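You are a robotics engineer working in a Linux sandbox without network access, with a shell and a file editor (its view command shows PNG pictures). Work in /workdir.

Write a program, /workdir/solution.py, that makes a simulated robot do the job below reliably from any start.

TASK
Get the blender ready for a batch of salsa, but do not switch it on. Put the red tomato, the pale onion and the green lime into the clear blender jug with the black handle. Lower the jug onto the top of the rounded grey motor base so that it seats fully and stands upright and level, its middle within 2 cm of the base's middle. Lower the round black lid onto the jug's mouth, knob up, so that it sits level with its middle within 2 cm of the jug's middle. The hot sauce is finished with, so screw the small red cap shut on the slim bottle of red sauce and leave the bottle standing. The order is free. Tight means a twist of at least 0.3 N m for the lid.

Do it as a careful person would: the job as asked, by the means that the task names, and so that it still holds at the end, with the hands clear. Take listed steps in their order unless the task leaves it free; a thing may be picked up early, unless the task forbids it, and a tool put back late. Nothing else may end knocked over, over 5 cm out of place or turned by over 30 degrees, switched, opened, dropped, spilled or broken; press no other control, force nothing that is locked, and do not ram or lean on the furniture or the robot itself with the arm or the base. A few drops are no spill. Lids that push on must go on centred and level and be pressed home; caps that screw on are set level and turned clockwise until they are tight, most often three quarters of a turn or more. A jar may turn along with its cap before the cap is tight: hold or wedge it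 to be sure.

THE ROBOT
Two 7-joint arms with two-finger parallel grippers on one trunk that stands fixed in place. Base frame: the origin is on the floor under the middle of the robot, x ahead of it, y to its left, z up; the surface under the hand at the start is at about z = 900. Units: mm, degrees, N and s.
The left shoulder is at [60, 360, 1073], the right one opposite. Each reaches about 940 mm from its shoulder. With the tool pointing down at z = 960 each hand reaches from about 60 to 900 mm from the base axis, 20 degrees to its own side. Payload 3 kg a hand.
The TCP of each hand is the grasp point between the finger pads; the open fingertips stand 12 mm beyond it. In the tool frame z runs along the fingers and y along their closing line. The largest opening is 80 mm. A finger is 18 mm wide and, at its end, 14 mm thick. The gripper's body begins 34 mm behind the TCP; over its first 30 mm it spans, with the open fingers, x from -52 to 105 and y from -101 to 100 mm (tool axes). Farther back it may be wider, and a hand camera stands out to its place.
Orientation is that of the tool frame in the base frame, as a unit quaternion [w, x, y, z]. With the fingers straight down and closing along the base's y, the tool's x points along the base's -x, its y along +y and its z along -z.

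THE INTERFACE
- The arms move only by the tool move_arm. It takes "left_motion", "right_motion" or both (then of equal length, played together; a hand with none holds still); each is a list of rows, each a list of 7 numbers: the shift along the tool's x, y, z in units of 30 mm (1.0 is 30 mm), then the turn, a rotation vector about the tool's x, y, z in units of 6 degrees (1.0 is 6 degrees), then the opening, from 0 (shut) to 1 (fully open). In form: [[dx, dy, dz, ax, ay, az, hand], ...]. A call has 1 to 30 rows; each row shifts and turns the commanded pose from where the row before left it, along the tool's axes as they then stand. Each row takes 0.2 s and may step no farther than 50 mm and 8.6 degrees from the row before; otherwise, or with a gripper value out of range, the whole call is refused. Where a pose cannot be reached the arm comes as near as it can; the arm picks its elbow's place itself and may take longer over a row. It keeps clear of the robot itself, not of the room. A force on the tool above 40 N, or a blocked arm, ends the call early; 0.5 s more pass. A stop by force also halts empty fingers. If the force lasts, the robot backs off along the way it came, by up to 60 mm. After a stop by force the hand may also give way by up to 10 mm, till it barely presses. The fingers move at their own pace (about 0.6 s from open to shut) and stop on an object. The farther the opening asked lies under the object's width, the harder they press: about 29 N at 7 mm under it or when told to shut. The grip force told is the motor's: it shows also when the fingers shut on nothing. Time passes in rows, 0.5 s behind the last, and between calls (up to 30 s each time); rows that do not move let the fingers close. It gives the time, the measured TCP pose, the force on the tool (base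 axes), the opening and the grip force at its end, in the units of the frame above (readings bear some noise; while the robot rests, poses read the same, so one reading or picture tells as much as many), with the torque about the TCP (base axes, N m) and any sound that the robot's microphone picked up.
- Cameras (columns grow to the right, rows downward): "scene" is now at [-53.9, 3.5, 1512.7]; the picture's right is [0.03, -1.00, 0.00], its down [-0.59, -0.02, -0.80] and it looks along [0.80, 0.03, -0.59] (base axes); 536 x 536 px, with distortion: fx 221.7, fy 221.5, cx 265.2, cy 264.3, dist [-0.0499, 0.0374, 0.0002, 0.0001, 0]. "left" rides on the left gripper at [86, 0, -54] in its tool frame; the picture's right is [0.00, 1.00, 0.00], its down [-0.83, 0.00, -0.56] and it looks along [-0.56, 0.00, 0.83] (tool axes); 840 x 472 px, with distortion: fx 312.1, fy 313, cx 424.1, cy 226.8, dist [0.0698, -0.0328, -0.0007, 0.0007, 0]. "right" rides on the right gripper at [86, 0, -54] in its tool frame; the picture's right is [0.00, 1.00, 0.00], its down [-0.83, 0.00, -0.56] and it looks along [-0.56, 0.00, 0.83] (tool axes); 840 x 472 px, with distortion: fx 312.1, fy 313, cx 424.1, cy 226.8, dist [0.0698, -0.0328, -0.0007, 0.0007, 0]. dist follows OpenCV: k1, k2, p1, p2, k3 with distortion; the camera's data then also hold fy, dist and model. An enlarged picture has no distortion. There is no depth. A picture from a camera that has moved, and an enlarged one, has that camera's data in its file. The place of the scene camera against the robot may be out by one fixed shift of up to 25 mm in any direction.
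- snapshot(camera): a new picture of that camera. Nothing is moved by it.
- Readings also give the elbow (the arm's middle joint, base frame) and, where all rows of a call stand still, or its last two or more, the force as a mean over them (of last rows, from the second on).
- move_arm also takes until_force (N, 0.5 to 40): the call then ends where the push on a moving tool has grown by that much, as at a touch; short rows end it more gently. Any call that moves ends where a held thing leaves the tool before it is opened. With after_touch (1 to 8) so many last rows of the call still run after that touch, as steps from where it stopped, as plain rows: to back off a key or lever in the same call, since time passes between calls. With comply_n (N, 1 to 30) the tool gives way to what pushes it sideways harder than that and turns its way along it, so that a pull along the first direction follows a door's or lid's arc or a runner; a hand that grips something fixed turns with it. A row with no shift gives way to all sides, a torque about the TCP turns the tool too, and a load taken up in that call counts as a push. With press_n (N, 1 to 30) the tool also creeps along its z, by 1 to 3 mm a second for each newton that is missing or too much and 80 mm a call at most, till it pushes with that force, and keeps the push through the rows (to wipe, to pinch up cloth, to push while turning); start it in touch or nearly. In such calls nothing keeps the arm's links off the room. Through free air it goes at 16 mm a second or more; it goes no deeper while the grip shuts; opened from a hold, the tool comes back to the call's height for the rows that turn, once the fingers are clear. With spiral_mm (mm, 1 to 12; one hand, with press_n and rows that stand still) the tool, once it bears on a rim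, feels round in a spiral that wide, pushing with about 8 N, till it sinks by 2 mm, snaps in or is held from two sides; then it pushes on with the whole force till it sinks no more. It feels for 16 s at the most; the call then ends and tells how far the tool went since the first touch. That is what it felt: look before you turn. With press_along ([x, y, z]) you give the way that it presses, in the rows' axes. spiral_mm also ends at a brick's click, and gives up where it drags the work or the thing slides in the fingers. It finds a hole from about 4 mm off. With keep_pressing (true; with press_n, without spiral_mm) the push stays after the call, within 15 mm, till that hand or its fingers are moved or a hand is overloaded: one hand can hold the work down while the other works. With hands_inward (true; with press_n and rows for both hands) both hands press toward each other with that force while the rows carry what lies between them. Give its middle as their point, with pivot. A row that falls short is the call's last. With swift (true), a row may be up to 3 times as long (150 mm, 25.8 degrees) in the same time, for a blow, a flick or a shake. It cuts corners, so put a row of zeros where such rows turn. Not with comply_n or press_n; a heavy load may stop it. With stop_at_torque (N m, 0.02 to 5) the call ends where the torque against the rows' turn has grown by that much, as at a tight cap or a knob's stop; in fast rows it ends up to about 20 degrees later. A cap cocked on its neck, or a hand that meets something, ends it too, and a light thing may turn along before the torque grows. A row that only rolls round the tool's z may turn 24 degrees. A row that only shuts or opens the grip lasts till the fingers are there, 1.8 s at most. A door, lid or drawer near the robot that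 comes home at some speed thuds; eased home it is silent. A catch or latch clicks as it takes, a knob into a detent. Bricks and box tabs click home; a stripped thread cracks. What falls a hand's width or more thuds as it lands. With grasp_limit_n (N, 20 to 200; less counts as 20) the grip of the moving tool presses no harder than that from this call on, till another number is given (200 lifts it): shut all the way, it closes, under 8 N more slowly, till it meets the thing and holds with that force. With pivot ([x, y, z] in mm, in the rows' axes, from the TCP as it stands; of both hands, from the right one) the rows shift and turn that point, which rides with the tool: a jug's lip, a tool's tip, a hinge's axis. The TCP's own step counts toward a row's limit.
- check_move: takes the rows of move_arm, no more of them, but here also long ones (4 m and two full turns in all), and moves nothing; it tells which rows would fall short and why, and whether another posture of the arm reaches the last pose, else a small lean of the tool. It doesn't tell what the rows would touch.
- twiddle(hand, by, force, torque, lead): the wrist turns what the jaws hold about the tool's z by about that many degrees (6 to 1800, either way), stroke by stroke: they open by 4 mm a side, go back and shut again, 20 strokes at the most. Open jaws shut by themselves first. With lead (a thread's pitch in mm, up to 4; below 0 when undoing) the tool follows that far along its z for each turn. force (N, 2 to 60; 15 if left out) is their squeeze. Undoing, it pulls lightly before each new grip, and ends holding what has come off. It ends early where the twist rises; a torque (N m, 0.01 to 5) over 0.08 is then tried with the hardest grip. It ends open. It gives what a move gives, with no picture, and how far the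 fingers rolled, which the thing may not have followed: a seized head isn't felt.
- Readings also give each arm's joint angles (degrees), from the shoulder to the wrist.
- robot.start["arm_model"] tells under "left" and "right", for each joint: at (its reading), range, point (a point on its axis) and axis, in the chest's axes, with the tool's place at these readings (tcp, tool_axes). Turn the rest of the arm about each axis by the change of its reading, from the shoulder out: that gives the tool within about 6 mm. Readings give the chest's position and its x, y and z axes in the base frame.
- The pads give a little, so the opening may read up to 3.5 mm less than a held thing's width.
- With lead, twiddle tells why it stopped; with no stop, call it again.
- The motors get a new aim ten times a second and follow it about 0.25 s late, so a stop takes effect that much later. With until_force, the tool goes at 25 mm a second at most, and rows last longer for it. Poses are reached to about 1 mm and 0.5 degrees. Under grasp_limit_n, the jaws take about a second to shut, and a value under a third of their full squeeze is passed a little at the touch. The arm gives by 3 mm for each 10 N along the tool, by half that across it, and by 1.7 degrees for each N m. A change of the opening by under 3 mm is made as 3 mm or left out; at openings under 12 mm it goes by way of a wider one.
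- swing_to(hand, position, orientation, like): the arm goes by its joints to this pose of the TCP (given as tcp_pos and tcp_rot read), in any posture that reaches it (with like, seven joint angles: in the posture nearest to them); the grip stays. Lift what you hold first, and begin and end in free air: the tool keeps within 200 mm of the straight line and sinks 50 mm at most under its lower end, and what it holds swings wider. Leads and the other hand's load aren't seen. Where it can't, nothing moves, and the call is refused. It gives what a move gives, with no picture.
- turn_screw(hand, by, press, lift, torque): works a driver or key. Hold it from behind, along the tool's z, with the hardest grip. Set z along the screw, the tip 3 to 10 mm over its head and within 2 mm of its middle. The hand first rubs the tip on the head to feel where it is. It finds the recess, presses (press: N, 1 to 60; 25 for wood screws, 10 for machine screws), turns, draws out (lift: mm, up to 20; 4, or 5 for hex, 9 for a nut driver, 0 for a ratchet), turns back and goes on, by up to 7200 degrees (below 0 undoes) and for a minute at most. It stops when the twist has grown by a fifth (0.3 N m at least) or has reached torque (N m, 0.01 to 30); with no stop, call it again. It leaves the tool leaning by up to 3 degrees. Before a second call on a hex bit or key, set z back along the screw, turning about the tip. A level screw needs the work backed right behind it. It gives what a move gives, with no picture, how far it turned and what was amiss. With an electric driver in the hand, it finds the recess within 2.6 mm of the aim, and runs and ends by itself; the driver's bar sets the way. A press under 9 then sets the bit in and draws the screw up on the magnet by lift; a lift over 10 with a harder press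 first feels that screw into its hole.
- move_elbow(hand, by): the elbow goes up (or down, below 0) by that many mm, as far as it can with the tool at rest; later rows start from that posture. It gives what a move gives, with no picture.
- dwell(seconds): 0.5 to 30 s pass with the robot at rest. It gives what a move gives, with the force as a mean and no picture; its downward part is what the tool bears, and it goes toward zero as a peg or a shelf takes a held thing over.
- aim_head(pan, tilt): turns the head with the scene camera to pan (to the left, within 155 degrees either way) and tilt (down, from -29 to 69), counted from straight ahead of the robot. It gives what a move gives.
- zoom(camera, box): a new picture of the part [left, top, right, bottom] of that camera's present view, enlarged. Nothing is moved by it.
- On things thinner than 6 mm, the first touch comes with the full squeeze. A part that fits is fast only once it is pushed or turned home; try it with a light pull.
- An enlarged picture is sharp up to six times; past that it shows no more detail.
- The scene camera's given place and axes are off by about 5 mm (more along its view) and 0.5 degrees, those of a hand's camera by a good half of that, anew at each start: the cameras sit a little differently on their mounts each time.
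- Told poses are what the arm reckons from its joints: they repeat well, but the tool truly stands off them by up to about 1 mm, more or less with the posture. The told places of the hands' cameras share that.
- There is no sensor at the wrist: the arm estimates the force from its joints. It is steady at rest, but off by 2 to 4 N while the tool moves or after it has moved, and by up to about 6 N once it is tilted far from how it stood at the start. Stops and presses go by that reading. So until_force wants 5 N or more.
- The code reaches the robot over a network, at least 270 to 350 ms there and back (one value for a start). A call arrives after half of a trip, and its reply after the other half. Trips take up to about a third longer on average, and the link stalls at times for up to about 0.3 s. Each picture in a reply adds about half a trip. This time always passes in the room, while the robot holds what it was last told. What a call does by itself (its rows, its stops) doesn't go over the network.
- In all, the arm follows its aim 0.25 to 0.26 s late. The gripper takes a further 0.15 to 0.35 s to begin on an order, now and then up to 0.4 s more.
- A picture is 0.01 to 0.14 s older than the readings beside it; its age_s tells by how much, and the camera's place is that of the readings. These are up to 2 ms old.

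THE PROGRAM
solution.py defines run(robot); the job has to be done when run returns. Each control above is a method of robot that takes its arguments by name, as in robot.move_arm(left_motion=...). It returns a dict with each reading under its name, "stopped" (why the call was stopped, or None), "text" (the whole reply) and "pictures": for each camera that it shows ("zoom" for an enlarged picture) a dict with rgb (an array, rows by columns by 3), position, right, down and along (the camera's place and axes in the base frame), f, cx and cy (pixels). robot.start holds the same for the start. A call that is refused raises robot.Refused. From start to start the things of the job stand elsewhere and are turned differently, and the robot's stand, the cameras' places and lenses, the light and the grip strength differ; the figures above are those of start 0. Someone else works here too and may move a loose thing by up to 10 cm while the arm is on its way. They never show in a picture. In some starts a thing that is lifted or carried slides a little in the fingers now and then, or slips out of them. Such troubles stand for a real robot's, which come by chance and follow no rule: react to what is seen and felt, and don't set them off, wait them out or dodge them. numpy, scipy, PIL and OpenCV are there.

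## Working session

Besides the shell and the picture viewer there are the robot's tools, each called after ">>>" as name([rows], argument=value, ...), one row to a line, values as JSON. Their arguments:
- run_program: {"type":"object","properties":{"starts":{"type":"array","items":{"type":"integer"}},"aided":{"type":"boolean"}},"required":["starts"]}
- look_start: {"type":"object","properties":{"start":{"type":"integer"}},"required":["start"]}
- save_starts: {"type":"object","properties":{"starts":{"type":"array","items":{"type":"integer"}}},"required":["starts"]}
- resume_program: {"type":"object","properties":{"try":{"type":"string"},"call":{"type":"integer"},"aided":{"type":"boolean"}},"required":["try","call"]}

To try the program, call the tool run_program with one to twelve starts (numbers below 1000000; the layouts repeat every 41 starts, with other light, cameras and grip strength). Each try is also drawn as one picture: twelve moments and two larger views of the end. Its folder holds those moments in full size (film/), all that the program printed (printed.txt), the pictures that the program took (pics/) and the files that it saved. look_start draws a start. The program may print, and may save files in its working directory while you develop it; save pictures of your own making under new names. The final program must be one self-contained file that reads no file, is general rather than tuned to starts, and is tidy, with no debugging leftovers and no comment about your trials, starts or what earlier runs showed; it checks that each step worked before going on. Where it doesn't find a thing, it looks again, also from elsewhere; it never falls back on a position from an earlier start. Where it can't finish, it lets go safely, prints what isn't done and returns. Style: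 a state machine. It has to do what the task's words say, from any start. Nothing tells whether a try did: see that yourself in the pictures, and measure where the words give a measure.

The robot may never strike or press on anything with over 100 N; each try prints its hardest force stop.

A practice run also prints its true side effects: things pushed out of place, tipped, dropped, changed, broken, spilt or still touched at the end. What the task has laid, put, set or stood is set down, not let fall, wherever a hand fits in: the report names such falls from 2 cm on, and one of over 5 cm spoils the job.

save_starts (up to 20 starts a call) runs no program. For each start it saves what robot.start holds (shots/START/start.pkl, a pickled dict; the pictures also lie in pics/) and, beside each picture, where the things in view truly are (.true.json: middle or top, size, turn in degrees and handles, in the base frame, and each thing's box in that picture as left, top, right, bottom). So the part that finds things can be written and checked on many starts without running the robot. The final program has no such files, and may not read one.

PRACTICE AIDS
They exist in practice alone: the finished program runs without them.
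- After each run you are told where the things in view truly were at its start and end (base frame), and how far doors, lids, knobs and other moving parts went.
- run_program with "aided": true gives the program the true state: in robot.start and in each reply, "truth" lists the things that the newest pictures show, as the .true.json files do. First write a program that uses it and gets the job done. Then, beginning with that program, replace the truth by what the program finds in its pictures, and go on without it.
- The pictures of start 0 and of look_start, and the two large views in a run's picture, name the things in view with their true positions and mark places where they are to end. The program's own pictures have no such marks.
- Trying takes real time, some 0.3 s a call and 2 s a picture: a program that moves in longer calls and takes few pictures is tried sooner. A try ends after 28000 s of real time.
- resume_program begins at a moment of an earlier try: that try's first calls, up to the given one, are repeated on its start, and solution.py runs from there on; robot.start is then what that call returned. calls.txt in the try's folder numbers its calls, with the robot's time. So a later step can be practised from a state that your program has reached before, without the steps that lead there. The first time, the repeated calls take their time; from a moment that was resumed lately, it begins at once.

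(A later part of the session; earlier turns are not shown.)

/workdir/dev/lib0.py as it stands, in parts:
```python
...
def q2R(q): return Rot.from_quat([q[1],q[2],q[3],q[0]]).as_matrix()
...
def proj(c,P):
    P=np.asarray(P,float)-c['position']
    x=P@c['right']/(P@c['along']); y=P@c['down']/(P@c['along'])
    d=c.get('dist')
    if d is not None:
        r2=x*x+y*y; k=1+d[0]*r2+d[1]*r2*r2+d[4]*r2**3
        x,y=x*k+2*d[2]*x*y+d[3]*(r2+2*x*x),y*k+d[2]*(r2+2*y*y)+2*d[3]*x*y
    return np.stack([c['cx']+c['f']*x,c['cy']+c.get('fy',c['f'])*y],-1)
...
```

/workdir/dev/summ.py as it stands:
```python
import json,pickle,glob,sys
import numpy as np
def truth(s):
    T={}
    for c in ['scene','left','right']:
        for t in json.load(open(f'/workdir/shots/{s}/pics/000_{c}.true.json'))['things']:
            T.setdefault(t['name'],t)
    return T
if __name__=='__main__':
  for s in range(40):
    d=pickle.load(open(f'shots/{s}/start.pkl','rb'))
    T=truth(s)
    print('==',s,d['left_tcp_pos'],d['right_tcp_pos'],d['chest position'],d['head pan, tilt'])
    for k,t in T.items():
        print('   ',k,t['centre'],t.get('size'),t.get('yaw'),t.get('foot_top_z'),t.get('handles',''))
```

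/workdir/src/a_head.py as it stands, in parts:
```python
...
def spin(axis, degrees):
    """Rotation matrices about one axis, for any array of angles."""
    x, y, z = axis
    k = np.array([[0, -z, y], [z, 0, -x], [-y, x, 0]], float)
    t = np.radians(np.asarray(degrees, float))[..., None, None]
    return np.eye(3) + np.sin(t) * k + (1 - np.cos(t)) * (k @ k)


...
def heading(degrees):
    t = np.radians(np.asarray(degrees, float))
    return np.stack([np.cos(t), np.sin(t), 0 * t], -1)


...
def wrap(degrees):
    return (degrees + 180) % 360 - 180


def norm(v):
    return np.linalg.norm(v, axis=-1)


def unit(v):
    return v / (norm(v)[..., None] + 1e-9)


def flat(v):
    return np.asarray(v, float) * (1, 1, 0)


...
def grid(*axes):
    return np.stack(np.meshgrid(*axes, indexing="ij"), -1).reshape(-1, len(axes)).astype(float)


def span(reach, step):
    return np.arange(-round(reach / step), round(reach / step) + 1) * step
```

View /workdir/v/a.png

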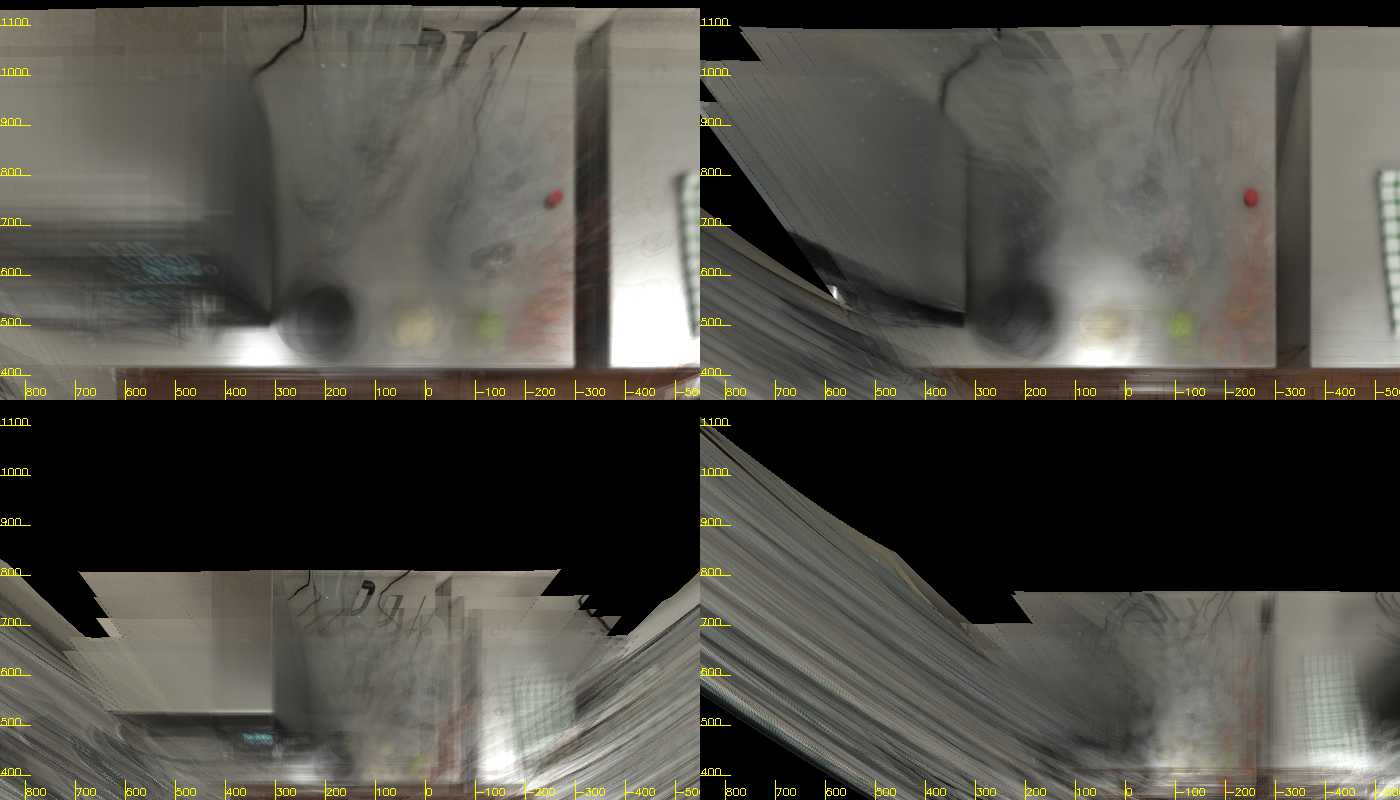

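```bash
cd /workdir; cat > src/b_vision.py <<'EOF'


# ---------------------------------------------------------------- vision

class View:
    """A picture, its camera, and colour maps on which outlines are scored."""

    def __init__(self, picture, shift=(0, 0, 0), cast=None):
        self.axes = np.array([picture["right"], picture["down"], picture["along"]], float)
        self.origin = np.array(picture["position"], float) + np.array(shift, float) @ self.axes
        self.f = np.array([picture["f"], picture.get("fy", picture["f"])], float)
        self.centre = np.array([picture["cx"], picture["cy"]], float)
        self.dist = picture.get("dist")
        self.log = np.log(picture["rgb"].astype(np.float32) + 12)
        self.size = np.array(self.log.shape[1::-1])
        self.cast = self._colour_cast() if cast is None else cast
        self._maps = {}

    def _colour_cast(self):
        pixels = self.log[::4, ::4].reshape(-1, 3)
        chroma = pixels - pixels.mean(1, keepdims=True)
        return np.median(chroma[np.argsort(norm(chroma))[:len(chroma) // 2]], 0)

    def project(self, points):
        """Pixels of points; those behind the camera or far aside land off the picture."""
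        local = (np.asarray(points) - self.origin) @ self.axes.T
        depth = np.maximum(local[..., 2], 1e-3)
        x, y = np.clip(local[..., 0] / depth, -1.7, 1.7), np.clip(local[..., 1] / depth, -1.7, 1.7)
        if self.dist is not None:
            k1, k2, p1, p2, _ = self.dist
            r2 = np.minimum(x * x + y * y, 2.9)
            k = 1 + k1 * r2 + k2 * r2 * r2
            x, y = (x * k + 2 * p1 * x * y + p2 * (r2 + 2 * x * x),
                    y * k + p1 * (r2 + 2 * y * y) + 2 * p2 * x * y)
        return np.stack([x, y], -1) * self.f + self.centre

    def shows(self, points, margin=2):
        pixels = self.project(points)
        return ((pixels > margin) & (pixels < self.size - 1 - margin)).all(-1)

    def pixel_size(self, point):
        return max((np.asarray(point) - self.origin) @ self.axes[2], 30) / self.f[0]

    def map(self, colour, blur):
        """How much of a colour each pixel has, scaled so that a good edge is a step of one."""
        key = colour, round(np.log(max(blur, 0.7)) * 3)
        if key not in self._maps:
            r, g, b = cv2.split((self.log - self.cast).astype(np.float32))
            red, yellow, light = r - g, (r + g) / 2 - b, (r + g + b) / 3
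            if colour == "red":
                image = np.clip(red - 0.5 * np.maximum(g - b - 0.1, 0), 0, 1.1) / 0.35
            elif colour == "green":
                image = np.clip(g - b - 2 * np.maximum(red, 0), 0, 1.2) / 0.4
            elif colour == "pale":
                image = np.maximum(yellow - 2 * np.maximum(yellow - 0.55, 0)
                                   - 2 * np.maximum(red - 0.25, 0) - 2 * np.maximum(-red, 0), -0.05) / 0.13
            else:
                image = {"dark": -light / 0.25, "light": light / 0.25, "dim": -light / 0.06}[colour]
            self._maps[key] = cv2.GaussianBlur(image, (0, 0), np.exp(key[1] / 3))
        return self._maps[key]

    def sample(self, image, points):
        """The image at an N x M array of points; NaN where they are off the picture."""
        pixels = self.project(points).astype(np.float32)
        return cv2.remap(image, pixels[..., 0], pixels[..., 1], cv2.INTER_LINEAR,
                         borderMode=cv2.BORDER_CONSTANT, borderValue=float("nan"))

    def contrast(self, colour, points, outward, shifts, width):
        """For each shift of an outline: how well its inside stands out (-1 to 1), and the share in view."""
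        size = self.pixel_size(points.mean(0) + shifts.mean(0))
        width = max(width, 1.3 * size)
        image = self.map(colour, 0.45 * width / size)
        moved = points + shifts[:, None]
        step = self.sample(image, moved - width * outward) - self.sample(image, moved + width * outward)
        return np.nan_to_num(np.tanh(step)).mean(1), np.isfinite(step).mean(1)

    def outline(self, hull, count):
        """Evenly spaced points on the silhouette of a convex cloud, and their outward directions."""
        look = unit(hull.mean(0) - self.origin)
        across = unit(np.cross(look, (0.01, 0.02, 1)))
        plane = np.array([across, np.cross(look, across)])
        rays = hull - self.origin
        image = (rays @ plane.T) / np.maximum(rays @ look, 1)[:, None]
        ring = cv2.convexHull((image * 1000).astype(np.float32), returnPoints=False).ravel()
        ring = np.append(ring, ring[0])
        length = np.append(0, np.cumsum(norm(np.diff(image[ring], axis=0))))
        at = np.linspace(0, length[-1], count, endpoint=False)
        points = np.stack([np.interp(at, length, column) for column in hull[ring].T], -1)
        outward = unit(np.cross(np.roll(points, -1, 0) - np.roll(points, 1, 0), points - self.origin))
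        return points, outward * np.sign((outward * (points - points.mean(0))).sum())


def turned(*rings):
    """Points on a body of revolution, from (radius, height) pairs."""
    circle = heading(np.arange(0, 360, 7.5))
    return np.vstack([circle * r + UP * h for r, h in rings])


def egg(a, b, c, height, boxy=1.0):
    t = np.radians(np.linspace(-85, 85, 15))
    rings = zip(np.cos(t) ** boxy, np.sign(t) * np.abs(np.sin(t)) ** boxy)
    return turned(*rings) * (a, b, c) + UP * height


def rod(a, b, radius):
    ball = egg(radius, radius, radius, 0)[::5]
    return np.vstack([ball + a, ball + b])


# Each thing as convex parts about its foot, x along its yaw: (colour, weight, points).
SHAPES = {
    "tomato": [("red", 1, egg(32.5, 32.5, 24.5, 25, 0.85))],
    "onion": [("pale", 1, egg(36.5, 36.5, 32, 32))],
    "lime": [("green", 1, egg(28.5, 24, 23, 23))],
    "lid": [("dark", 1, turned((63, 0), (72, 12), (72, 18), (25, 38)))],
    "jug": [("dark", 0.65, turned((51, 0), (51, 25))),
            ("dark", 0.35, rod((108, 0, 95), (108, 0, 170), 8.5))],
    "base": [("dark", 1, turned((15, 150)))],
    "bottle": [("red", 0.5, turned((21, 4), (21, 90))), ("red", 0.5, turned((13.6, 163), (13.6, 167.5)))],
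    "cap": [("red", 1, turned((14, 0), (14, 16.5), (12.5, 18)))],
}


def match(views, parts, place, yaw, shifts, width, count=40):
    """Score of a shape at place + each shift, as a mean over the views that show it."""
    total, weight = np.zeros(len(shifts)), np.zeros(len(shifts))
    for view in views:
        for colour, share, cloud in parts:
            hull = place + cloud @ spin(UP, yaw).T
            if view.shows(hull.mean(0) + shifts[::max(1, len(shifts) // 9)], -60).any():
                score, seen = view.contrast(colour, *view.outline(hull, count), shifts, width)
                total += share * score
                weight += share * seen
    return total / np.maximum(weight, max(0.7, 0.6 * len(views)))


def refine(views, name, place, yaw, reach, parts=None):
    """Best place and yaw of a thing within reach of a guess, and the score there."""
    parts = parts or SHAPES[name]
    step, score, first = max(reach / 6, 1.5), 0.0, True
    while reach > 0.6:
        if name in ("jug", "lime"):
            half = (180 if name == "jug" else 90) if first else 8
            yaws = yaw + span(half, 6 if first else 2)
            scores = [match(views, parts, place, y, np.zeros((1, 3)), max(step, 3))[0] for y in yaws]
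            yaw = yaws[np.argmax(scores)]
        shifts = grid(span(reach, step), span(reach, step), [0])
        scores = match(views, parts, place, yaw, shifts, np.clip(step, 1.2, 5), 64)
        place, score = place + shifts[scores.argmax()], scores.max()
        reach, step, first = min(1.5 * step, 0.6 * reach), step / 3, False
    return place, wrap(yaw), score


def search(views, name, tiles, allowed, yaw=0.0):
    """Best match of a thing over square tiles of 80 mm, among the allowed places."""
    shifts = grid(span(40, 5), span(40, 5), [0])
    yaws = yaw + np.arange(0, 360, 30) if name == "jug" else [yaw]
    found = []
    for tile in tiles:
        scores = np.where(allowed(tile + shifts), match(views, SHAPES[name][:1], tile, yaw, shifts, 5, 24), -1)
        found.append((scores.max(), tile + shifts[scores.argmax()]))
    found.sort(key=lambda item: -item[0])
    fits = [refine(views, name, place, yaws[0], 9) for score, place in found[:6] if score > 0]
    return max(fits, key=lambda fit: fit[2], default=(None, yaw, 0.0))


def camera_shift(view, tcp, axes, opening):
    """How far a hand camera truly sits from its told place, from the edges of the finger pads."""
    points, outward = [], []
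    for side, t in itertools.product((-1, 1), np.linspace(0.1, 0.85, 10)):
        y = side * (opening / 2 + 9.25)
        points += [(9.2, y, -4.4 + 15 * t), (9.2 - 17 * t, y, -4.4)]
        outward += [(0, side, 0)] * 2
    points, outward = tcp + np.array(points) @ axes.T, np.array(outward) @ axes.T
    best = np.zeros(3)
    for reach, step, width in (9, 1, 1.0), (1.5, 0.3, 0.6), (0.4, 0.1, 0.5):
        shifts = best + grid(*[span(reach, step)] * 3)
        moved = points - (shifts @ view.axes)[:, None]
        image = view.map("light", 1.8 * width)
        steps = view.sample(image, moved + width * outward) - view.sample(image, moved - width * outward)
        scores = np.nan_to_num(np.tanh(steps / 4)).mean(1)
        best = shifts[scores.argmax()]
    return best, scores.max()


# Edges of the furniture in the room's frame: two ends, and the way to the darker side. The frame's origin
# is under the front right corner of the work counter, x towards the wall and y to the left.
ROOM_EDGES = (((0, 10, 900), (0, 590, 900), (-1, 0, 0)), ((0, -84, 900), (0, -400, 900), (-1, 0, 0)),
              ((10, 0, 900), (550, 0, 900), (0, -1, 0)), ((10, -74, 900), (550, -74, 900), (0, 1, 0)),
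              ((115, 606, 1186), (400, 606, 1186), (0, -1, 0)), ((108, 620, 1186), (108, 900, 1186), (-1, 0, 0)))


def find_room(views):
    """The room frame's origin and yaw, and the score, from the straight edges of the furniture."""
    plan = grid(np.arange(100, 1100, 3), np.arange(-800, 800, 3), [COUNTER]).reshape(334, -1, 3)
    votes = np.zeros(90)
    for view in views:
        gx, gy = np.gradient(cv2.GaussianBlur(view.sample(view.map("light", 1), plan), (0, 0), 1.5))
        good = np.isfinite(gx + gy)
        angles = np.round(np.degrees(np.arctan2(gy[good], gx[good]))).astype(int) % 90
        votes += np.bincount(angles, np.clip(np.hypot(gx, gy)[good] - 0.05, 0, 0.3), 90)
    square = np.argmax(votes + np.roll(votes, 1) + np.roll(votes, -1))
    points = np.vstack([np.linspace(a, b, 14) for a, b, _ in ROOM_EDGES])
    darker = np.repeat([edge[2] for edge in ROOM_EDGES], 14, 0)

    def fit(yaw, shifts, width):
        rot = spin(UP, yaw).T
        scores = sum(v.contrast("light", points @ rot, darker @ rot, shifts, width)[0] for v in views)
        return scores.max() / len(views), yaw, shifts[scores.argmax()]

    wide = grid(np.arange(50, 750, 10), np.arange(-700, 700, 10), [0])
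    best = max((fit(yaw, wide, 10) for yaw in (square - 90, square)), key=lambda item: item[0])
    for reach, step, turn in (15, 3, 0.6), (4, 1, 0.2):
        shifts = best[2] + grid(span(reach, step), span(reach, step), [0])
        best = max((fit(best[1] + d, shifts, 4) for d in span(5 * turn, turn)), key=lambda item: item[0])
    return best[2], best[1], best[0]
EOF
cat > dev/vlib.py <<'EOF'
import sys,pickle,json,time; sys.path.insert(0,'/workdir/dev')
for f in ('a_head','b_vision'): exec(compile(open(f'/workdir/src/{f}.py').read(),f,'exec'))
from summ import truth
from lib0 import q2R
np.set_printoptions(precision=1,suppress=True,linewidth=200)
def start_views(s):
    d=pickle.load(open(f'/workdir/shots/{s}/start.pkl','rb')); V=[];C=[]
    for h in HANDS:
        sh,sc=camera_shift(View(d['pictures'][h]),np.array(d[h+'_tcp_pos']),q2R(d[h+'_tcp_rot']),d[h+'_opening'])
        V.append(View(d['pictures'][h],sh)); C.append((sh,round(float(sc),2)))
    return d,V,C
NAMES={'tomato':'tomato','onion':'onion','lime':'lime','lid':'blender lid','jug':'blender jug','base':'blender','bottle':'hot sauce bottle','cap':'lid'}
def true_place(T,n):
    t=T.get(NAMES[n])
    if t is None: return None
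    p=np.array(t['centre'],float)
    if n=='jug': p=p-25*heading(t['yaw'])
    p[2]=t['foot_top_z'][0]
    return p
EOF
cat > dev/vtest1.py <<'EOF'
exec(open('/workdir/dev/vlib.py').read())
rooms={}
for s in range(60):
    t0=time.time(); d,V,C=start_views(s); t1=time.time(); o,yaw,sc=find_room(V); T=truth(s); rooms[s]=(o,yaw)
    dial=T.get('microwave time dial')
    print(s,C,o,round(yaw,1),round(sc,2),dial and spin(UP,-yaw)@(np.array(dial['centre'])-o),round(t1-t0,1),round(time.time()-t1,1))
pickle.dump(rooms,open('/workdir/dev/rooms.pkl','wb'))
EOF
python3 dev/vtest1.py | sed 's/array//g'
```

```text
0 [(([-0.9,  1.1, -1.3]), 0.67), (([-0.3, -1.6,  0.5]), 0.71)] [ 414. -297.    0.] 0.2 0.64 [  71.3  658.8 1057. ] 0.7 3.0
1 [(([ 1.8,  1.2, -3.8]), 0.68), (([-0.8, -1.4,  0.8]), 0.71)] [ 369. -301.    0.] 0.2 0.5 [  66.3  661.8 1057. ] 0.3 1.5
2 [(([ 0.6,  1.3, -0.9]), 0.65), (([ 1.3, -0.7, -4.5]), 0.71)] [ 416. -301.    0.] -0.2 0.51 [  64.7  663.2 1057. ] 0.2 1.9
3 [(([-1.2, -0.3,  1.6]), 0.66), (([-1.2,  0.9,  3.2]), 0.7)] [ 418. -348.    0.] 0.0 0.62 [  65.  659. 1057.] 0.2 1.3
4 [(([-4.3,  1. ,  3.2]), 0.68), (([-1.9,  0.2,  2.7]), 0.69)] [ 370. -301.    0.] 0.2 0.51 [  65.3  662.8 1057. ] 0.3 2.9
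5 [(([ 1.3, -3.3, -3.2]), 0.67), (([-0.9, -0.8, -6.3]), 0.69)] [ 368. -250.    0.] 0.0 0.44 [  65.  661. 1057.] 0.3 1.2
6 [(([-0.2,  0.6,  2.2]), 0.65), (([-3.5, -1.5, -0.2]), 0.7)] [ 370. -354.    0.] 0.4 0.33 [  67.6  664.5 1057. ] 0.2 4.8
7 [(([-2.9,  2.2,  0.5]), 0.64), (([1.9, 0.6, 3.2]), 0.72)] [ 368. -248.    0.] 0.0 0.6 [  65.  660. 1057.] 0.4 1.9
8 [(([0.1, 3.6, 0.9]), 0.66), (([-3.8, -0.3, -0.3]), 0.7)] [ 460. -297.    0.] -0.6 0.58 [  66.1  659.7 1057. ] 0.2 1.2
9 [(([ 0.1,  1.6, -7.6]), 0.66), (([ 0.9, -4.5,  4.4]), 0.69)] [ 366. -351.    0.] 0.2 0.5 [  69.3  661.8 1057. ] 0.3 3.0
10 [(([ 0.4,  1.9, -4.9]), 0.67), (([ 4. , -0.8,  5.8]), 0.7)] [ 414. -351.    0.] 0.0 0.5 [  69.  663. 1057.] 0.3 1.9
11 [(([-2.2,  0. ,  2.9]), 0.64), (([-0.1, -0.4,  6.4]), 0.72)] [ 372. -301.    0.] 0.4 0.43 [  65.6  662.6 1057. ] 0.3 1.9
12 [(([-1.3,  4.8,  2.9]), 0.68), (([-1.7, -0.2,  1.1]), 0.69)] [ 364. -249.    0.] 0.0 0.53 [  69.  661. 1057.] 0.3 1.3
13 [(([-0.7,  1.3,  1.9]), 0.67), (([-1.2, -1.5,  1. ]), 0.7)] [ 420. -298.    0.] 0.2 0.46 [  65.3  658.8 1057. ] 0.3 2.1
14 [(([-0.7,  0.6,  2.3]), 0.68), (([ 1.3, -0.1,  2. ]), 0.72)] [ 364. -303.    0.] 0.0 0.41 [  69.  664. 1057.] 0.4 2.5
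15 [(([-2.1,  1.9,  5.8]), 0.66), (([-2.9,  0.5, -1.3]), 0.69)] [ 367. -349.    0.] 0.4 0.46 [  70.6  660.5 1057. ] 0.3 1.5
16 [(([-0.1,  2. ,  0.2]), 0.67), (([3.3, 0.6, 2.7]), 0.68)] [ 368. -299.    0.] 0.2 0.43 [  67.3  660.8 1057. ] 0.2 1.6
17 [(([ 0.9,  0.4, -2.8]), 0.67), (([ 1.6, -0.7, -4.3]), 0.7)] [ 363. -346.    0.] 0.0 0.43 [  70.  657. 1057.] 0.3 2.5
18 [(([-0.2,  4.2, -1.2]), 0.68), (([-2.4, -2. ,  5.7]), 0.71)] [ 368. -300.    0.] 0.2 0.55 [  67.3  661.8 1057. ] 0.3 2.0
19 [(([-2.6,  0.8,  6.2]), 0.64), (([ 0.8,  0.4, -1.1]), 0.65)] [ 418. -250.    0.] 0.0 0.55 [  65.  661. 1057.] 0.2 3.2
20 [(([-0.8, -1. ,  0.5]), 0.69), (([ 1.8, -2.2, -3.3]), 0.7)] [ 490. -198.    0.] -0.4 0.29 [-111.6  659.2 1057. ] 0.3 1.7
21 [(([-0.3,  0.7, -6.5]), 0.66), (([ 2.2, -2.3, -2.4]), 0.69)] [ 368. -298.    0.] 0.0 0.58 [  65.  659. 1057.] 0.3 3.0
22 [(([ 0.4,  2.8, -2.4]), 0.63), (([-1.4, -1.1,  1.5]), 0.69)] [ 467. -298.    0.] -0.0 0.58 [  66.  660. 1057.] 0.3 2.1
23 [(([-3.1, -5.3,  3.8]), 0.36), (([0.8, 0. , 2. ]), 0.71)] [ 363. -351.    0.] -0.2 0.31 [  67.7  663.2 1057. ] 0.3 1.6
24 [(([ 2.8,  1.4, -0.6]), 0.69), (([ 0.4, -1.3, -1.3]), 0.67)] [ 326. -150.    0.] 0.4 0.29 [  11.6  661.9 1057. ] 0.3 1.2
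25 [(([0.7, 2.5, 2.7]), 0.71), (([-0.3,  1.8, -1.3]), 0.65)] [ 366. -299.    0.] 0.0 0.56 [  67.  660. 1057.] 0.2 1.3
26 [(([-1.6,  1.4, -5.5]), 0.64), (([ 1.9, -0.7,  0.5]), 0.68)] [ 419. -301.    0.] -0.0 0.52 [  64.  663. 1057.] 0.3 1.5
27 [(([1.9, 0.1, 3.3]), 0.69), (([ 0.8, -0.8,  6.1]), 0.69)] [ 416. -298.    0.] -0.2 0.62 [  64.7  659.2 1057. ] 0.2 1.3
28 [(([-0.2, -0.6,  1.6]), 0.67), (([ 0.2, -0.4,  8. ]), 0.71)] [ 367. -349.    0.] 0.0 0.6 [  66.  660. 1057.] 0.3 1.3
29 [(([  3.3,   1.7, -10.3]), 0.63), (([ 1.2, -2.6, -5. ]), 0.68)] [ 367. -299.    0.] -0.2 0.62 [  63.7  661.2 1057. ] 0.3 4.8
30 [(([1.3, 5.6, 3.8]), 0.66), (([ 2.4, -0.8,  3. ]), 0.65)] [ 369. -249.    0.] 0.2 0.61 [  66.3  660.8 1057. ] 0.3 2.8
31 [(([ 0.9,  0.2, -3.3]), 0.65), (([ 1.6, -1. , -0.2]), 0.7)] [ 368. -302.    0.] 0.2 0.67 [  67.3  663.8 1057. ] 0.2 2.4
32 [(([ 2.8,  1.7, -6.1]), 0.64), (([-2.8, -0.7,  2.4]), 0.67)] [505.  84.   0.] 44.6 0.51 None 0.3 1.2
33 [(([ 2.4,  0.6, -5.6]), 0.7), (([ 1.2, -3.1, -0.3]), 0.68)] [ 369. -351.    0.] 0.2 0.52 [  66.3  661.8 1057. ] 0.3 4.2
34 [(([ 6.5, -1.7, -0.7]), 0.68), (([ 0.2, -2.2, -3.3]), 0.7)] [ 418. -250.    0.] 0.2 0.69 None 0.3 4.0
35 [(([-2.5, -2. ,  1.7]), 0.66), (([ 3.8,  0.2, -6.7]), 0.67)] [ 417. -301.    0.] -0.2 0.71 None 0.4 6.1
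36 [(([ 1.3, -1.2,  4.9]), 0.68), (([-2.5, -3.6, -1.8]), 0.69)] [ 421. -300.    0.] 0.0 0.32 [  62.  661. 1057.] 0.3 1.9
37 [(([ 1.4,  1.1, -8.7]), 0.63), (([-1.8, -1.3,  5.6]), 0.7)] [ 415. -301.    0.] -0.0 0.58 [  68.  662. 1057.] 0.3 1.7
38 [(([ 3.6,  1.4, -5.8]), 0.66), (([ 1.8,  0.4, -1.5]), 0.71)] [ 368. -298.    0.] 0.0 0.56 [  65.  660. 1057.] 0.5 6.2
39 [(([0.5, 2.3, 4.4]), 0.7), (([-1.5,  2.4, -2.3]), 0.69)] [ 415. -348.    0.] 0.0 0.56 [  68.  660. 1057.] 0.3 5.5
40 [(([ 0.9, -0.4, -1.2]), 0.65), (([ 0.7, -2.1,  0.8]), 0.71)] [ 414. -250.    0.] -0.4 0.6 [  64.4  662.5 1057. ] 0.4 4.3
41 [(([ 0.9, -1.4, -3. ]), 0.66), (([-0.3, -4.6,  8.4]), 0.68)] [ 415. -300.    0.] 0.2 0.59 [  70.3  660.8 1057. ] 0.3 1.9
42 [(([ 3.5, -1.7, -0.6]), 0.65), (([-0.8, -1.5,  0.4]), 0.7)] [ 371. -299.    0.] 0.2 0.51 [  64.3  660.8 1057. ] 0.3 1.3
43 [(([1.3, 0. , 0.3]), 0.64), (([-1.3, -1.2,  1.5]), 0.66)] [ 416. -297.    0.] -0.4 0.62 [  62.4  658.5 1057. ] 0.4 1.6
44 [(([ 5. , -0.4, -2.2]), 0.67), (([-0.3, -0.9, -1.4]), 0.69)] [ 415. -349.    0.] 0.2 0.66 [  70.3  660.8 1057. ] 0.4 3.5
45 [(([-0.3, -3.1,  3.3]), 0.65), (([-0.9,  0.2,  1.1]), 0.68)] [ 371. -300.    0.] -0.0 0.52 [  62.  661. 1057.] 0.3 1.6
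46 [(([-1.1, -1.6, -1.2]), 0.64), (([ 0.4, -0.9, -4.3]), 0.69)] [ 371. -248.    0.] 0.0 0.57 [  62.  659. 1057.] 0.3 2.7
47 [(([ 1.3,  1.2, -1. ]), 0.67), (([ 2.5, -0.2,  0.6]), 0.7)] [ 366. -350.    0.] 0.2 0.54 [  69.3  661.8 1057. ] 0.3 3.4
48 [(([ 1.6,  0.2, -3.5]), 0.68), (([-3.9, -2. , -2.2]), 0.69)] [ 365. -248.    0.] -0.0 0.66 None 0.3 2.2
49 [(([ 0.1, -0.7,  1. ]), 0.7), (([1.5, 3.4, 3. ]), 0.72)] [ 466. -298.    0.] 0.2 0.65 [  69.3  659.8 1057. ] 0.3 1.7
50 [(([ 0.6, -0.2, -4.5]), 0.63), (([0.7, 1.3, 5.6]), 0.74)] [ 363. -349.    0.] -0.2 0.33 [  67.7  660.2 1057. ] 0.3 1.9
51 [(([  0.8,   1.4, -10.9]), 0.5), (([-4.6, -1.3, -5.6]), 0.66)] [ 416. -350.    0.] 0.0 0.47 [  67.  662. 1057.] 0.3 2.9
52 [(([-1.1,  3.1, -3.5]), 0.61), (([0.7, 1.1, 0.3]), 0.68)] [ 363. -298.    0.] -0.2 0.37 [  67.7  659.2 1057. ] 0.3 4.6
53 [(([1.8, 0.4, 0.4]), 0.66), (([1.1, 1.1, 2.5]), 0.69)] [ 364. -253.    0.] 0.2 0.45 [  71.3  663.8 1057. ] 0.2 2.9
54 [(([-1.8, -3.2,  0.8]), 0.69), (([ 3.2, -2.1,  3. ]), 0.72)] [ 417. -300.    0.] 0.0 0.47 [  66.  662. 1057.] 0.2 1.3
55 [(([-0.8,  2.4,  1.9]), 0.61), (([-1.3,  0.4, -1. ]), 0.69)] [ 363. -298.    0.] -0.2 0.55 [  67.7  660.2 1057. ] 0.4 3.4
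56 [(([ 2.1,  1. , -3.7]), 0.66), (([1.8, 0. , 1.6]), 0.72)] [ 365. -352.    0.] 0.2 0.44 [  70.3  663.8 1057. ] 0.3 4.4
57 [(([0. , 1.9, 4.6]), 0.65), (([-1. , -1.3,  3.7]), 0.71)] [ 367. -298.    0.] 0.2 0.49 [  68.3  659.8 1057. ] 0.3 4.2
58 [(([ 2.2,  2.8, -1.3]), 0.69), (([-0.2, -0.8, -6.6]), 0.7)] [ 370. -350.    0.] 0.2 0.34 [  65.3  661.8 1057. ] 0.3 1.6
59 [(([ 0.5, -1.4, -2.9]), 0.65), (([ 0.5, -1. , -3.1]), 0.71)] [ 370. -303.    0.] 0.2 0.52 [  65.3  663.8 1057. ] 0.3 1.8
```

```bash
cd /workdir; python3 - <<'EOF'
s=open('src/b_vision.py').read()
s=s.replace("""        shifts = best + grid(*[span(reach, step)] * 3)
""","""        shifts = best + grid(*[span(reach, step)] * 3) * (1, 1, 2)
""")
open('src/b_vision.py','w').write(s)
EOF
cat > dev/vtest2.py <<'EOF'
exec(open('/workdir/dev/vlib.py').read())
rooms=pickle.load(open('/workdir/dev/rooms.pkl','rb'))
for s in map(int,sys.argv[1:]):
    d,V,C=start_views(s); T=truth(s); o,yaw=rooms[s]
    if 'microwave time dial' in T: o=flat(np.array(T['microwave time dial']['centre'])-(67,661,0)); yaw=0
    R=spin(UP,yaw); tiles=grid(np.arange(40,680,80),np.arange(40,680,80),[900])@R.T+o
    def allowed(P):
        L=(P-o)@R; return (L[:,0]>0)&(L[:,0]<680)&(L[:,1]>0)&(L[:,1]<600)
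    out=f'{s:2d} '; t0=time.time()
    for n in SHAPES:
        p,y,sc=search(V,n,tiles,allowed); t=true_place(T,n)
        if t is None: t=o+R@(334,49,900)
        e=p-t if p is not None else np.ones(3)*999
        out+=f'{n[:3]}({e[0]:.0f},{e[1]:.0f}|{sc:.2f}'+(f" {wrap(2*(y-T['lime']['yaw']))/2:.0f}" if n=='lime' else f" {y:.0f}" if n=='jug' else '')+(')! ' if norm(e)>8 else ') ')
    print(out,round(time.time()-t0,1),C[0][1],C[1][1],flush=True)
EOF
export OMP_NUM_THREADS=1 OPENBLAS_NUM_THREADS=1; (python3 dev/vtest2.py $(seq 0 2 41) > /tmp/a.txt &  python3 dev/vtest2.py $(seq 1 2 41) > /tmp/b.txt; wait); sort -n /tmp/a.txt /tmp/b.txt
```

```text
 0 tom(-2,0|0.86) oni(-5,-1|0.70) lim(-2,-0|0.90 -6) lid(-4,1|0.83) jug(-4,2|0.65 -90) bas(-4,2|0.99) bot(-5,3|0.49) cap(-4,2|0.83)  7.9 0.67 0.71
 1 tom(-1,-1|0.88) oni(-2,0|0.67) lim(-2,-1|0.89 -4) lid(-1,-2|0.79) jug(1,-2|0.77 -92) bas(-1,-1|1.00) bot(-3,-1|0.49) cap(-1,-2|0.88)  7.7 0.68 0.71
 2 tom(1,-2|0.69) oni(-1,-3|0.65) lim(-1,-3|0.81 -1) lid(-1,-3|0.62) jug(-0,-2|0.67 -90) bas(0,-2|0.97) bot(-3,-2|0.35) cap(-1,-3|0.73)  6.4 0.65 0.71
 3 tom(-1,-1|0.70) oni(-0,1|0.60) lim(1,-0|0.87 -6) lid(0,0|0.63) jug(5,0|0.67 -92) bas(0,-0|0.98) bot(-0,0|0.35) cap(-0,-0|0.62)  6.8 0.66 0.7
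 4 tom(-2,-2|0.85) oni(-1,-2|0.55) lim(-3,-2|0.81 -3) lid(-2,0|0.61) jug(0,-1|0.58 -90) bas(-2,-1|0.99) bot(-3,-1|0.51) cap(-2,-2|0.86)  6.4 0.68 0.69
 5 tom(-3,-2|0.72) oni(-2,-1|0.69) lim(-3,-2|0.74 -2) lid(-1,-0|0.67) jug(2,-1|0.64 -96) bas(-2,-1|1.00) bot(-1,-1|0.32) cap(-2,-1|0.89)  5.6 0.67 0.69
 6 tom(3,-3|0.77) oni(1,-1|0.69) lim(1,0|0.85 -1) lid(1,-2|0.62) jug(3,1|0.58 -90) bas(3,-0|0.99) bot(4,-4|0.35) cap(2,1|0.79)  6.8 0.65 0.7
 7 tom(-2,-1|0.83) oni(-3,-1|0.66) lim(-2,-0|0.85 -1) lid(-2,0|0.70) jug(-1,0|0.57 -90) bas(-2,0|0.99) bot(-4,0|0.48) cap(-4,-0|0.48)  7.3 0.64 0.72
 8 tom(-2,-1|0.83) oni(-2,-2|0.63) lim(-2,-2|0.88 -2) lid(3,0|0.78) jug(0,-2|0.65 -90) bas(-0,0|0.62) bot(-3,-1|0.60) cap(-4,-2|0.60)  6.6 0.66 0.7
 9 tom(-3,-3|0.63) oni(-3,-3|0.55) lim(-4,-2|0.77 4) lid(-4,-2|0.79) jug(-2,-1|0.62 -90) bas(-3,-1|0.99) bot(-4,-1|0.44) cap(-110,-16|0.52)!  6.7 0.66 0.69
10 tom(-2,-1|0.87) oni(-2,-2|0.71) lim(-4,-1|0.86 -10) lid(-2,-1|0.69) jug(-0,-1|0.63 -90) bas(-2,-2|0.99) bot(-4,-1|0.55) cap(-39,-15|0.48)!  6.7 0.67 0.7
11 tom(0,-0|0.83) oni(-1,-1|0.67) lim(0,-0|0.85 -6) lid(0,2|0.66) jug(3,1|0.71 -92) bas(-0,0|0.99) bot(-1,-0|0.59) cap(0,0|0.85)  6.5 0.63 0.72
12 tom(-2,-1|0.90) oni(-2,-4|0.49) lim(-3,-3|0.89 -7) lid(-3,0|0.65) jug(-2,0|0.74 -92) bas(-3,0|1.00) bot(-3,-0|0.52) cap(-287,21|0.51)!  6.5 0.68 0.69
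13 tom(-1,1|0.86) oni(-2,-0|0.61) lim(-0,2|0.83 -16) lid(-1,2|0.61) jug(3,2|0.67 -94) bas(-2,1|1.00) bot(-2,1|0.44) cap(-1,2|0.84)  6.4 0.66 0.7
14 tom(-4,-6|0.63) oni(-4,-4|0.60) lim(-4,-2|0.74 -3) lid(-2,-2|0.63) jug(-2,-3|0.78 -90) bas(-2,-2|1.00) bot(-4,-2|0.47) cap(-266,-20|0.37)!  7.5 0.68 0.72
15 tom(-3,-0|0.85) oni(-4,-1|0.58) lim(-4,-1|0.86 -2) lid(-5,0|0.82) jug(-3,1|0.64 -90) bas(-4,2|0.99) bot(-3,0|0.47) cap(-4,1|0.84)  7.3 0.66 0.69
16 tom(2,-1|0.75) oni(-1,0|0.65) lim(1,0|0.87 -5) lid(3,-1|0.56) jug(4,0|0.65 -94) bas(2,-0|0.99) bot(1,2|0.37) cap(1,-1|0.76)  6.0 0.67 0.68
17 tom(-4,0|0.59) oni(-4,-0|0.73) lim(-5,1|0.81 0) lid(-4,-2|0.64) jug(-2,-1|0.50 -94) bas(-4,0|0.99) bot(-5,-1|0.36) cap(-5,1|0.75)  6.5 0.67 0.7
18 tom(-1,-2|0.89) oni(-4,-2|0.55) lim(-2,-1|0.89 -8) lid(-2,-2|0.61) jug(-0,-1|0.69 -90) bas(-3,-2|0.99) bot(-2,-2|0.55) cap(-2,-1|0.68)  7.5 0.68 0.71
19 tom(-0,-2|0.81) oni(-2,-2|0.63) lim(-2,-3|0.86 0) lid(-2,-3|0.58) jug(1,-1|0.64 -92) bas(0,-0|0.85) bot(-0,-2|0.49) cap(1,-1|0.81)  6.6 0.64 0.64
20 tom(-3,-2|0.62) oni(2,-2|0.51) lim(-1,-1|0.77 -1) lid(0,0|0.65) jug(-2,-2|0.68 -92) bas(-2,-1|0.98) bot(-3,-2|0.41) cap(-2,-2|0.58)  7.4 0.68 0.7
21 tom(-3,-1|0.87) oni(-3,-0|0.72) lim(-2,-0|0.91 -5) lid(-2,0|0.77) jug(-0,0|0.69 -90) bas(-4,-1|1.00) bot(-5,-0|0.62) cap(-4,0|0.91)  6.5 0.66 0.69
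22 tom(-2,1|0.85) oni(-2,0|0.70) lim(-1,1|0.89 -6) lid(-1,1|0.84) jug(2,-0|0.64 -92) bas(-2,-1|0.99) bot(-4,-2|0.50) cap(-3,-1|0.87)  5.8 0.63 0.69
23 tom(-1,-4|0.81) oni(-2,-4|0.70) lim(-3,-2|0.86 3) lid(-2,-1|0.64) jug(0,-1|0.58 -90) bas(0,-3|0.96) bot(-2,-1|0.46) cap(-1,-4|0.75)  6.5 0.62 0.71
24 tom(-4,-3|0.25) oni(-2,0|0.32) lim(37,312|0.04 -78)! lid(-3,-0|0.77) jug(-0,-2|0.72 -94) bas(-3,-1|1.00) bot(-5,1|0.36) cap(-5,-1|0.85)  7.2 0.69 0.67
25 tom(-2,-1|0.80) oni(-3,-0|0.67) lim(-3,2|0.87 -3) lid(-2,-0|0.88) jug(0,0|0.79 -94) bas(-3,-0|1.00) bot(-3,1|0.49) cap(-272,-28|0.42)!  6.2 0.7 0.65
26 tom(1,-3|0.86) oni(-0,-2|0.64) lim(1,-3|0.89 -2) lid(0,-1|0.76) jug(3,-1|0.62 -92) bas(2,-1|1.00) bot(1,-2|0.53) cap(2,-3|0.86)  7.6 0.64 0.68
27 tom(-1,-0|0.85) oni(-1,-0|0.70) lim(-2,0|0.89 -8) lid(0,1|0.65) jug(3,1|0.69 -92) bas(-1,-0|1.00) bot(-2,0|0.52) cap(-107,-12|0.41)!  7.6 0.68 0.69
28 tom(-2,-1|0.79) oni(-2,-1|0.62) lim(-3,0|0.84 -12) lid(-2,0|0.81) jug(1,0|0.80 -90) bas(-2,0|0.98) bot(-3,0|0.43) cap(-1,-2|0.49)  7.7 0.67 0.71
29 tom(0,-1|0.77) oni(-1,-2|0.76) lim(0,-1|0.85 -9) lid(-0,-2|0.57) jug(3,-0|0.62 -94) bas(0,-0|0.98) bot(-2,-0|0.41) cap(-0,1|0.64)  7.7 0.63 0.68
30 tom(-2,-1|0.85) oni(-2,-2|0.61) lim(-2,-1|0.86 -4) lid(-3,-0|0.78) jug(-0,1|0.64 -90) bas(-2,-0|0.98) bot(-4,0|0.44) cap(-2,0|0.84)  8.2 0.66 0.65
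31 tom(0,-2|0.71) oni(-2,-3|0.62) lim(-4,-2|0.76 6) lid(2,-4|0.57) jug(-1,0|0.72 -90) bas(-0,-1|0.85) bot(1,-0|0.33) cap(-0,-0|0.61)  7.0 0.65 0.7
32 tom(-1,-1|0.75) oni(-3,3|0.47) lim(0,-5|0.65 -36) lid(1,-2|0.54) jug(1,-1|0.68 -42) bas(-1,-3|0.98) bot(0,-3|0.30) cap(-2,-2|0.82)  9.3 0.64 0.67
33 tom(0,-1|0.77) oni(-1,-2|0.59) lim(-0,-1|0.83 -6) lid(-0,0|0.74) jug(2,-0|0.62 -92) bas(-1,-1|0.96) bot(-0,-0|0.40) cap(0,1|0.82)  8.9 0.7 0.68
34 tom(-0,-1|0.86) oni(-3,-1|0.63) lim(-2,-1|0.90 -13) lid(-0,0|0.65) jug(3,0|0.71 -92) bas(-0,-1|0.99) bot(-1,-1|0.54) cap(3,-3|0.54)  9.1 0.68 0.7
35 tom(1,-2|0.86) oni(0,-3|0.66) lim(2,-2|0.89 -7) lid(3,0|0.82) jug(7,-1|0.76 -94) bas(3,-3|0.99) bot(0,-1|0.57) cap(0,-0|0.51)  9.5 0.66 0.67
36 tom(-1,-0|0.76) oni(-2,-1|0.63) lim(-3,-2|0.87 2) lid(-2,-2|0.74) jug(0,0|0.63 -92) bas(-2,-0|1.00) bot(-4,-0|0.53) cap(-2,0|0.58)  9.2 0.68 0.69
37 tom(-2,-3|0.66) oni(-3,-2|0.70) lim(-3,-1|0.91 -7) lid(-3,-1|0.76) jug(-0,-1|0.74 -96) bas(-4,-2|0.96) bot(-4,-2|0.51) cap(-4,-1|0.73)  9.2 0.63 0.7
38 tom(-2,-1|0.83) oni(-3,-1|0.73) lim(-4,-0|0.87 1) lid(-2,1|0.84) jug(-0,0|0.70 -92) bas(-2,0|1.00) bot(-4,0|0.50) cap(-3,-0|0.47)  7.9 0.66 0.7
39 tom(-2,-0|0.81) oni(-3,0|0.75) lim(-2,-0|0.92 -1) lid(-2,-0|0.68) jug(0,0|0.63 -92) bas(-333,390|0.45)! bot(-3,1|0.57) cap(-3,0|0.88)  8.7 0.7 0.69
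40 tom(-3,-2|0.71) oni(-2,0|0.64) lim(-2,-1|0.88 -9) lid(1,1|0.72) jug(2,-4|0.62 -92) bas(-2,-2|0.99) bot(-4,-2|0.49) cap(-3,-3|0.65)  7.1 0.65 0.71
41 tom(-5,-1|0.75) oni(-6,-1|0.59) lim(-5,-1|0.85 -6) lid(-2,-2|0.76) jug(-5,-1|0.61 -90) bas(-6,0|0.92) bot(-10,3|0.39)! cap(-2,-2|0.45)  8.1 0.66 0.68
```

```bash
cd /workdir; cat >> dev/vlib.py <<'EOF'
def load(f):
    c=json.load(open(f+'.json')); c['rgb']=cv2.imread(f+'.png')[...,::-1].copy(); return c
_sh={}
def run_view(run,name):
    import glob
    c=load(f'/workdir/runs/{run}/pics/{name}'); s=int(run.split('start')[1]); h=name.split('_')[1]
    if s not in _sh: _sh[s]=start_views(s)
    d,V,C=_sh[s]; i=HANDS.index(h)
    v=View(c,C[i][0],V[i].cast); v.rgb=c['rgb']; return v
def overlay(v,name,place,yaw=0,k=3,parts=None,half=None):
    im=cv2.resize(v.rgb[...,::-1].copy(),None,fx=k,fy=k,interpolation=cv2.INTER_CUBIC); U=[]
    for col,w,cl in parts or SHAPES[name]:
        P,_=v.outline(place+cl@spin(UP,yaw).T,48); uv=(v.project(P)+.5)*k-.5; U.append(uv)
        for u in uv: cv2.circle(im,(int(round(u[0])),int(round(u[1]))),1,(0,255,255),-1)
    U=np.vstack(U); c=(U.min(0)+U.max(0))/2; r=half or (U.max(0)-U.min(0)).max()*.62
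    M=np.array([[1,0,r-c[0]],[0,1,r-c[1]]])*(200/r); return cv2.warpAffine(im,M,(400,400),flags=cv2.INTER_AREA)
def sheet(ims,cols=4):
    ims=list(ims)+[np.zeros_like(ims[0])]*(-len(ims)%cols)
    cv2.imwrite('/workdir/v/a.png',np.vstack([np.hstack(ims[i:i+cols]) for i in range(0,len(ims),cols)]))
EOF
cat > dev/vtest3.py <<'EOF'
exec(open('/workdir/dev/vlib.py').read())
ims=[]
for run,pic,n,p,yaw in [('013_start3','019_left','bottle',(510,-179,900),0),('013_start3','028_right','bottle',(511,-178,900),0),('011_start4','024_right','bottle',(565,-119,900),0),
   ('012_start0','086_right','lid',(495,204,900),0),('012_start0','030_right','lid',(495,204,900),0),('012_start0','030_right','onion',(499,9,900),0),('012_start0','067_right','tomato',(522,-209,900),0),('012_start0','049_right','lime',(491,-109,900),-28),
   ('013_start3','007_right','cap',(750,-300,900),0),('013_start3','010_right','cap',(750,-300,900),0),('014_start13',None,'jug',(912,62,900),-90),('012_start0','043_right','jug',(706,-100,1050),-89)]:
    if pic is None:
        import glob; pic=sorted(glob.glob(f'/workdir/runs/{run}/pics/*left.png'))[1].split('/')[-1][:-4]
    v=run_view(run,pic); p=np.array(p,float); f,y,sc=refine([v],n,p,yaw,15); print(n,f-p,round(y),round(sc,2))
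    parts=SHAPES[n]+([('dim',1,turned((68,205)))] if n=='jug' else [])
    ims.append(overlay(v,n,p,yaw,parts=parts))
sheet(ims)
EOF
python3 dev/vtest3.py
```

```text
bottle [-1.1 -0.8  0. ] 0 0.63
bottle [ 0.  -0.8  0. ] 0 0.33
bottle [-0.6 -1.4  0. ] 0 0.5
lid [3.9 1.9 0. ] 0 0.45
lid [ 0.3 -5.8  0. ] 0 0.43
onion [-0.8  0.6  0. ] 0 0.78
tomato [1.1 1.1 0. ] 0 0.92
lime [1.1 0.  0. ] -34 0.91
cap [0.6 0.  0. ] 0 0.89
cap [0.3 0.  0. ] 0 0.81
jug [ 0.6 -0.6  0. ] -90 0.45
jug [ 0.3 -1.4  0. ] -155 0.48
```

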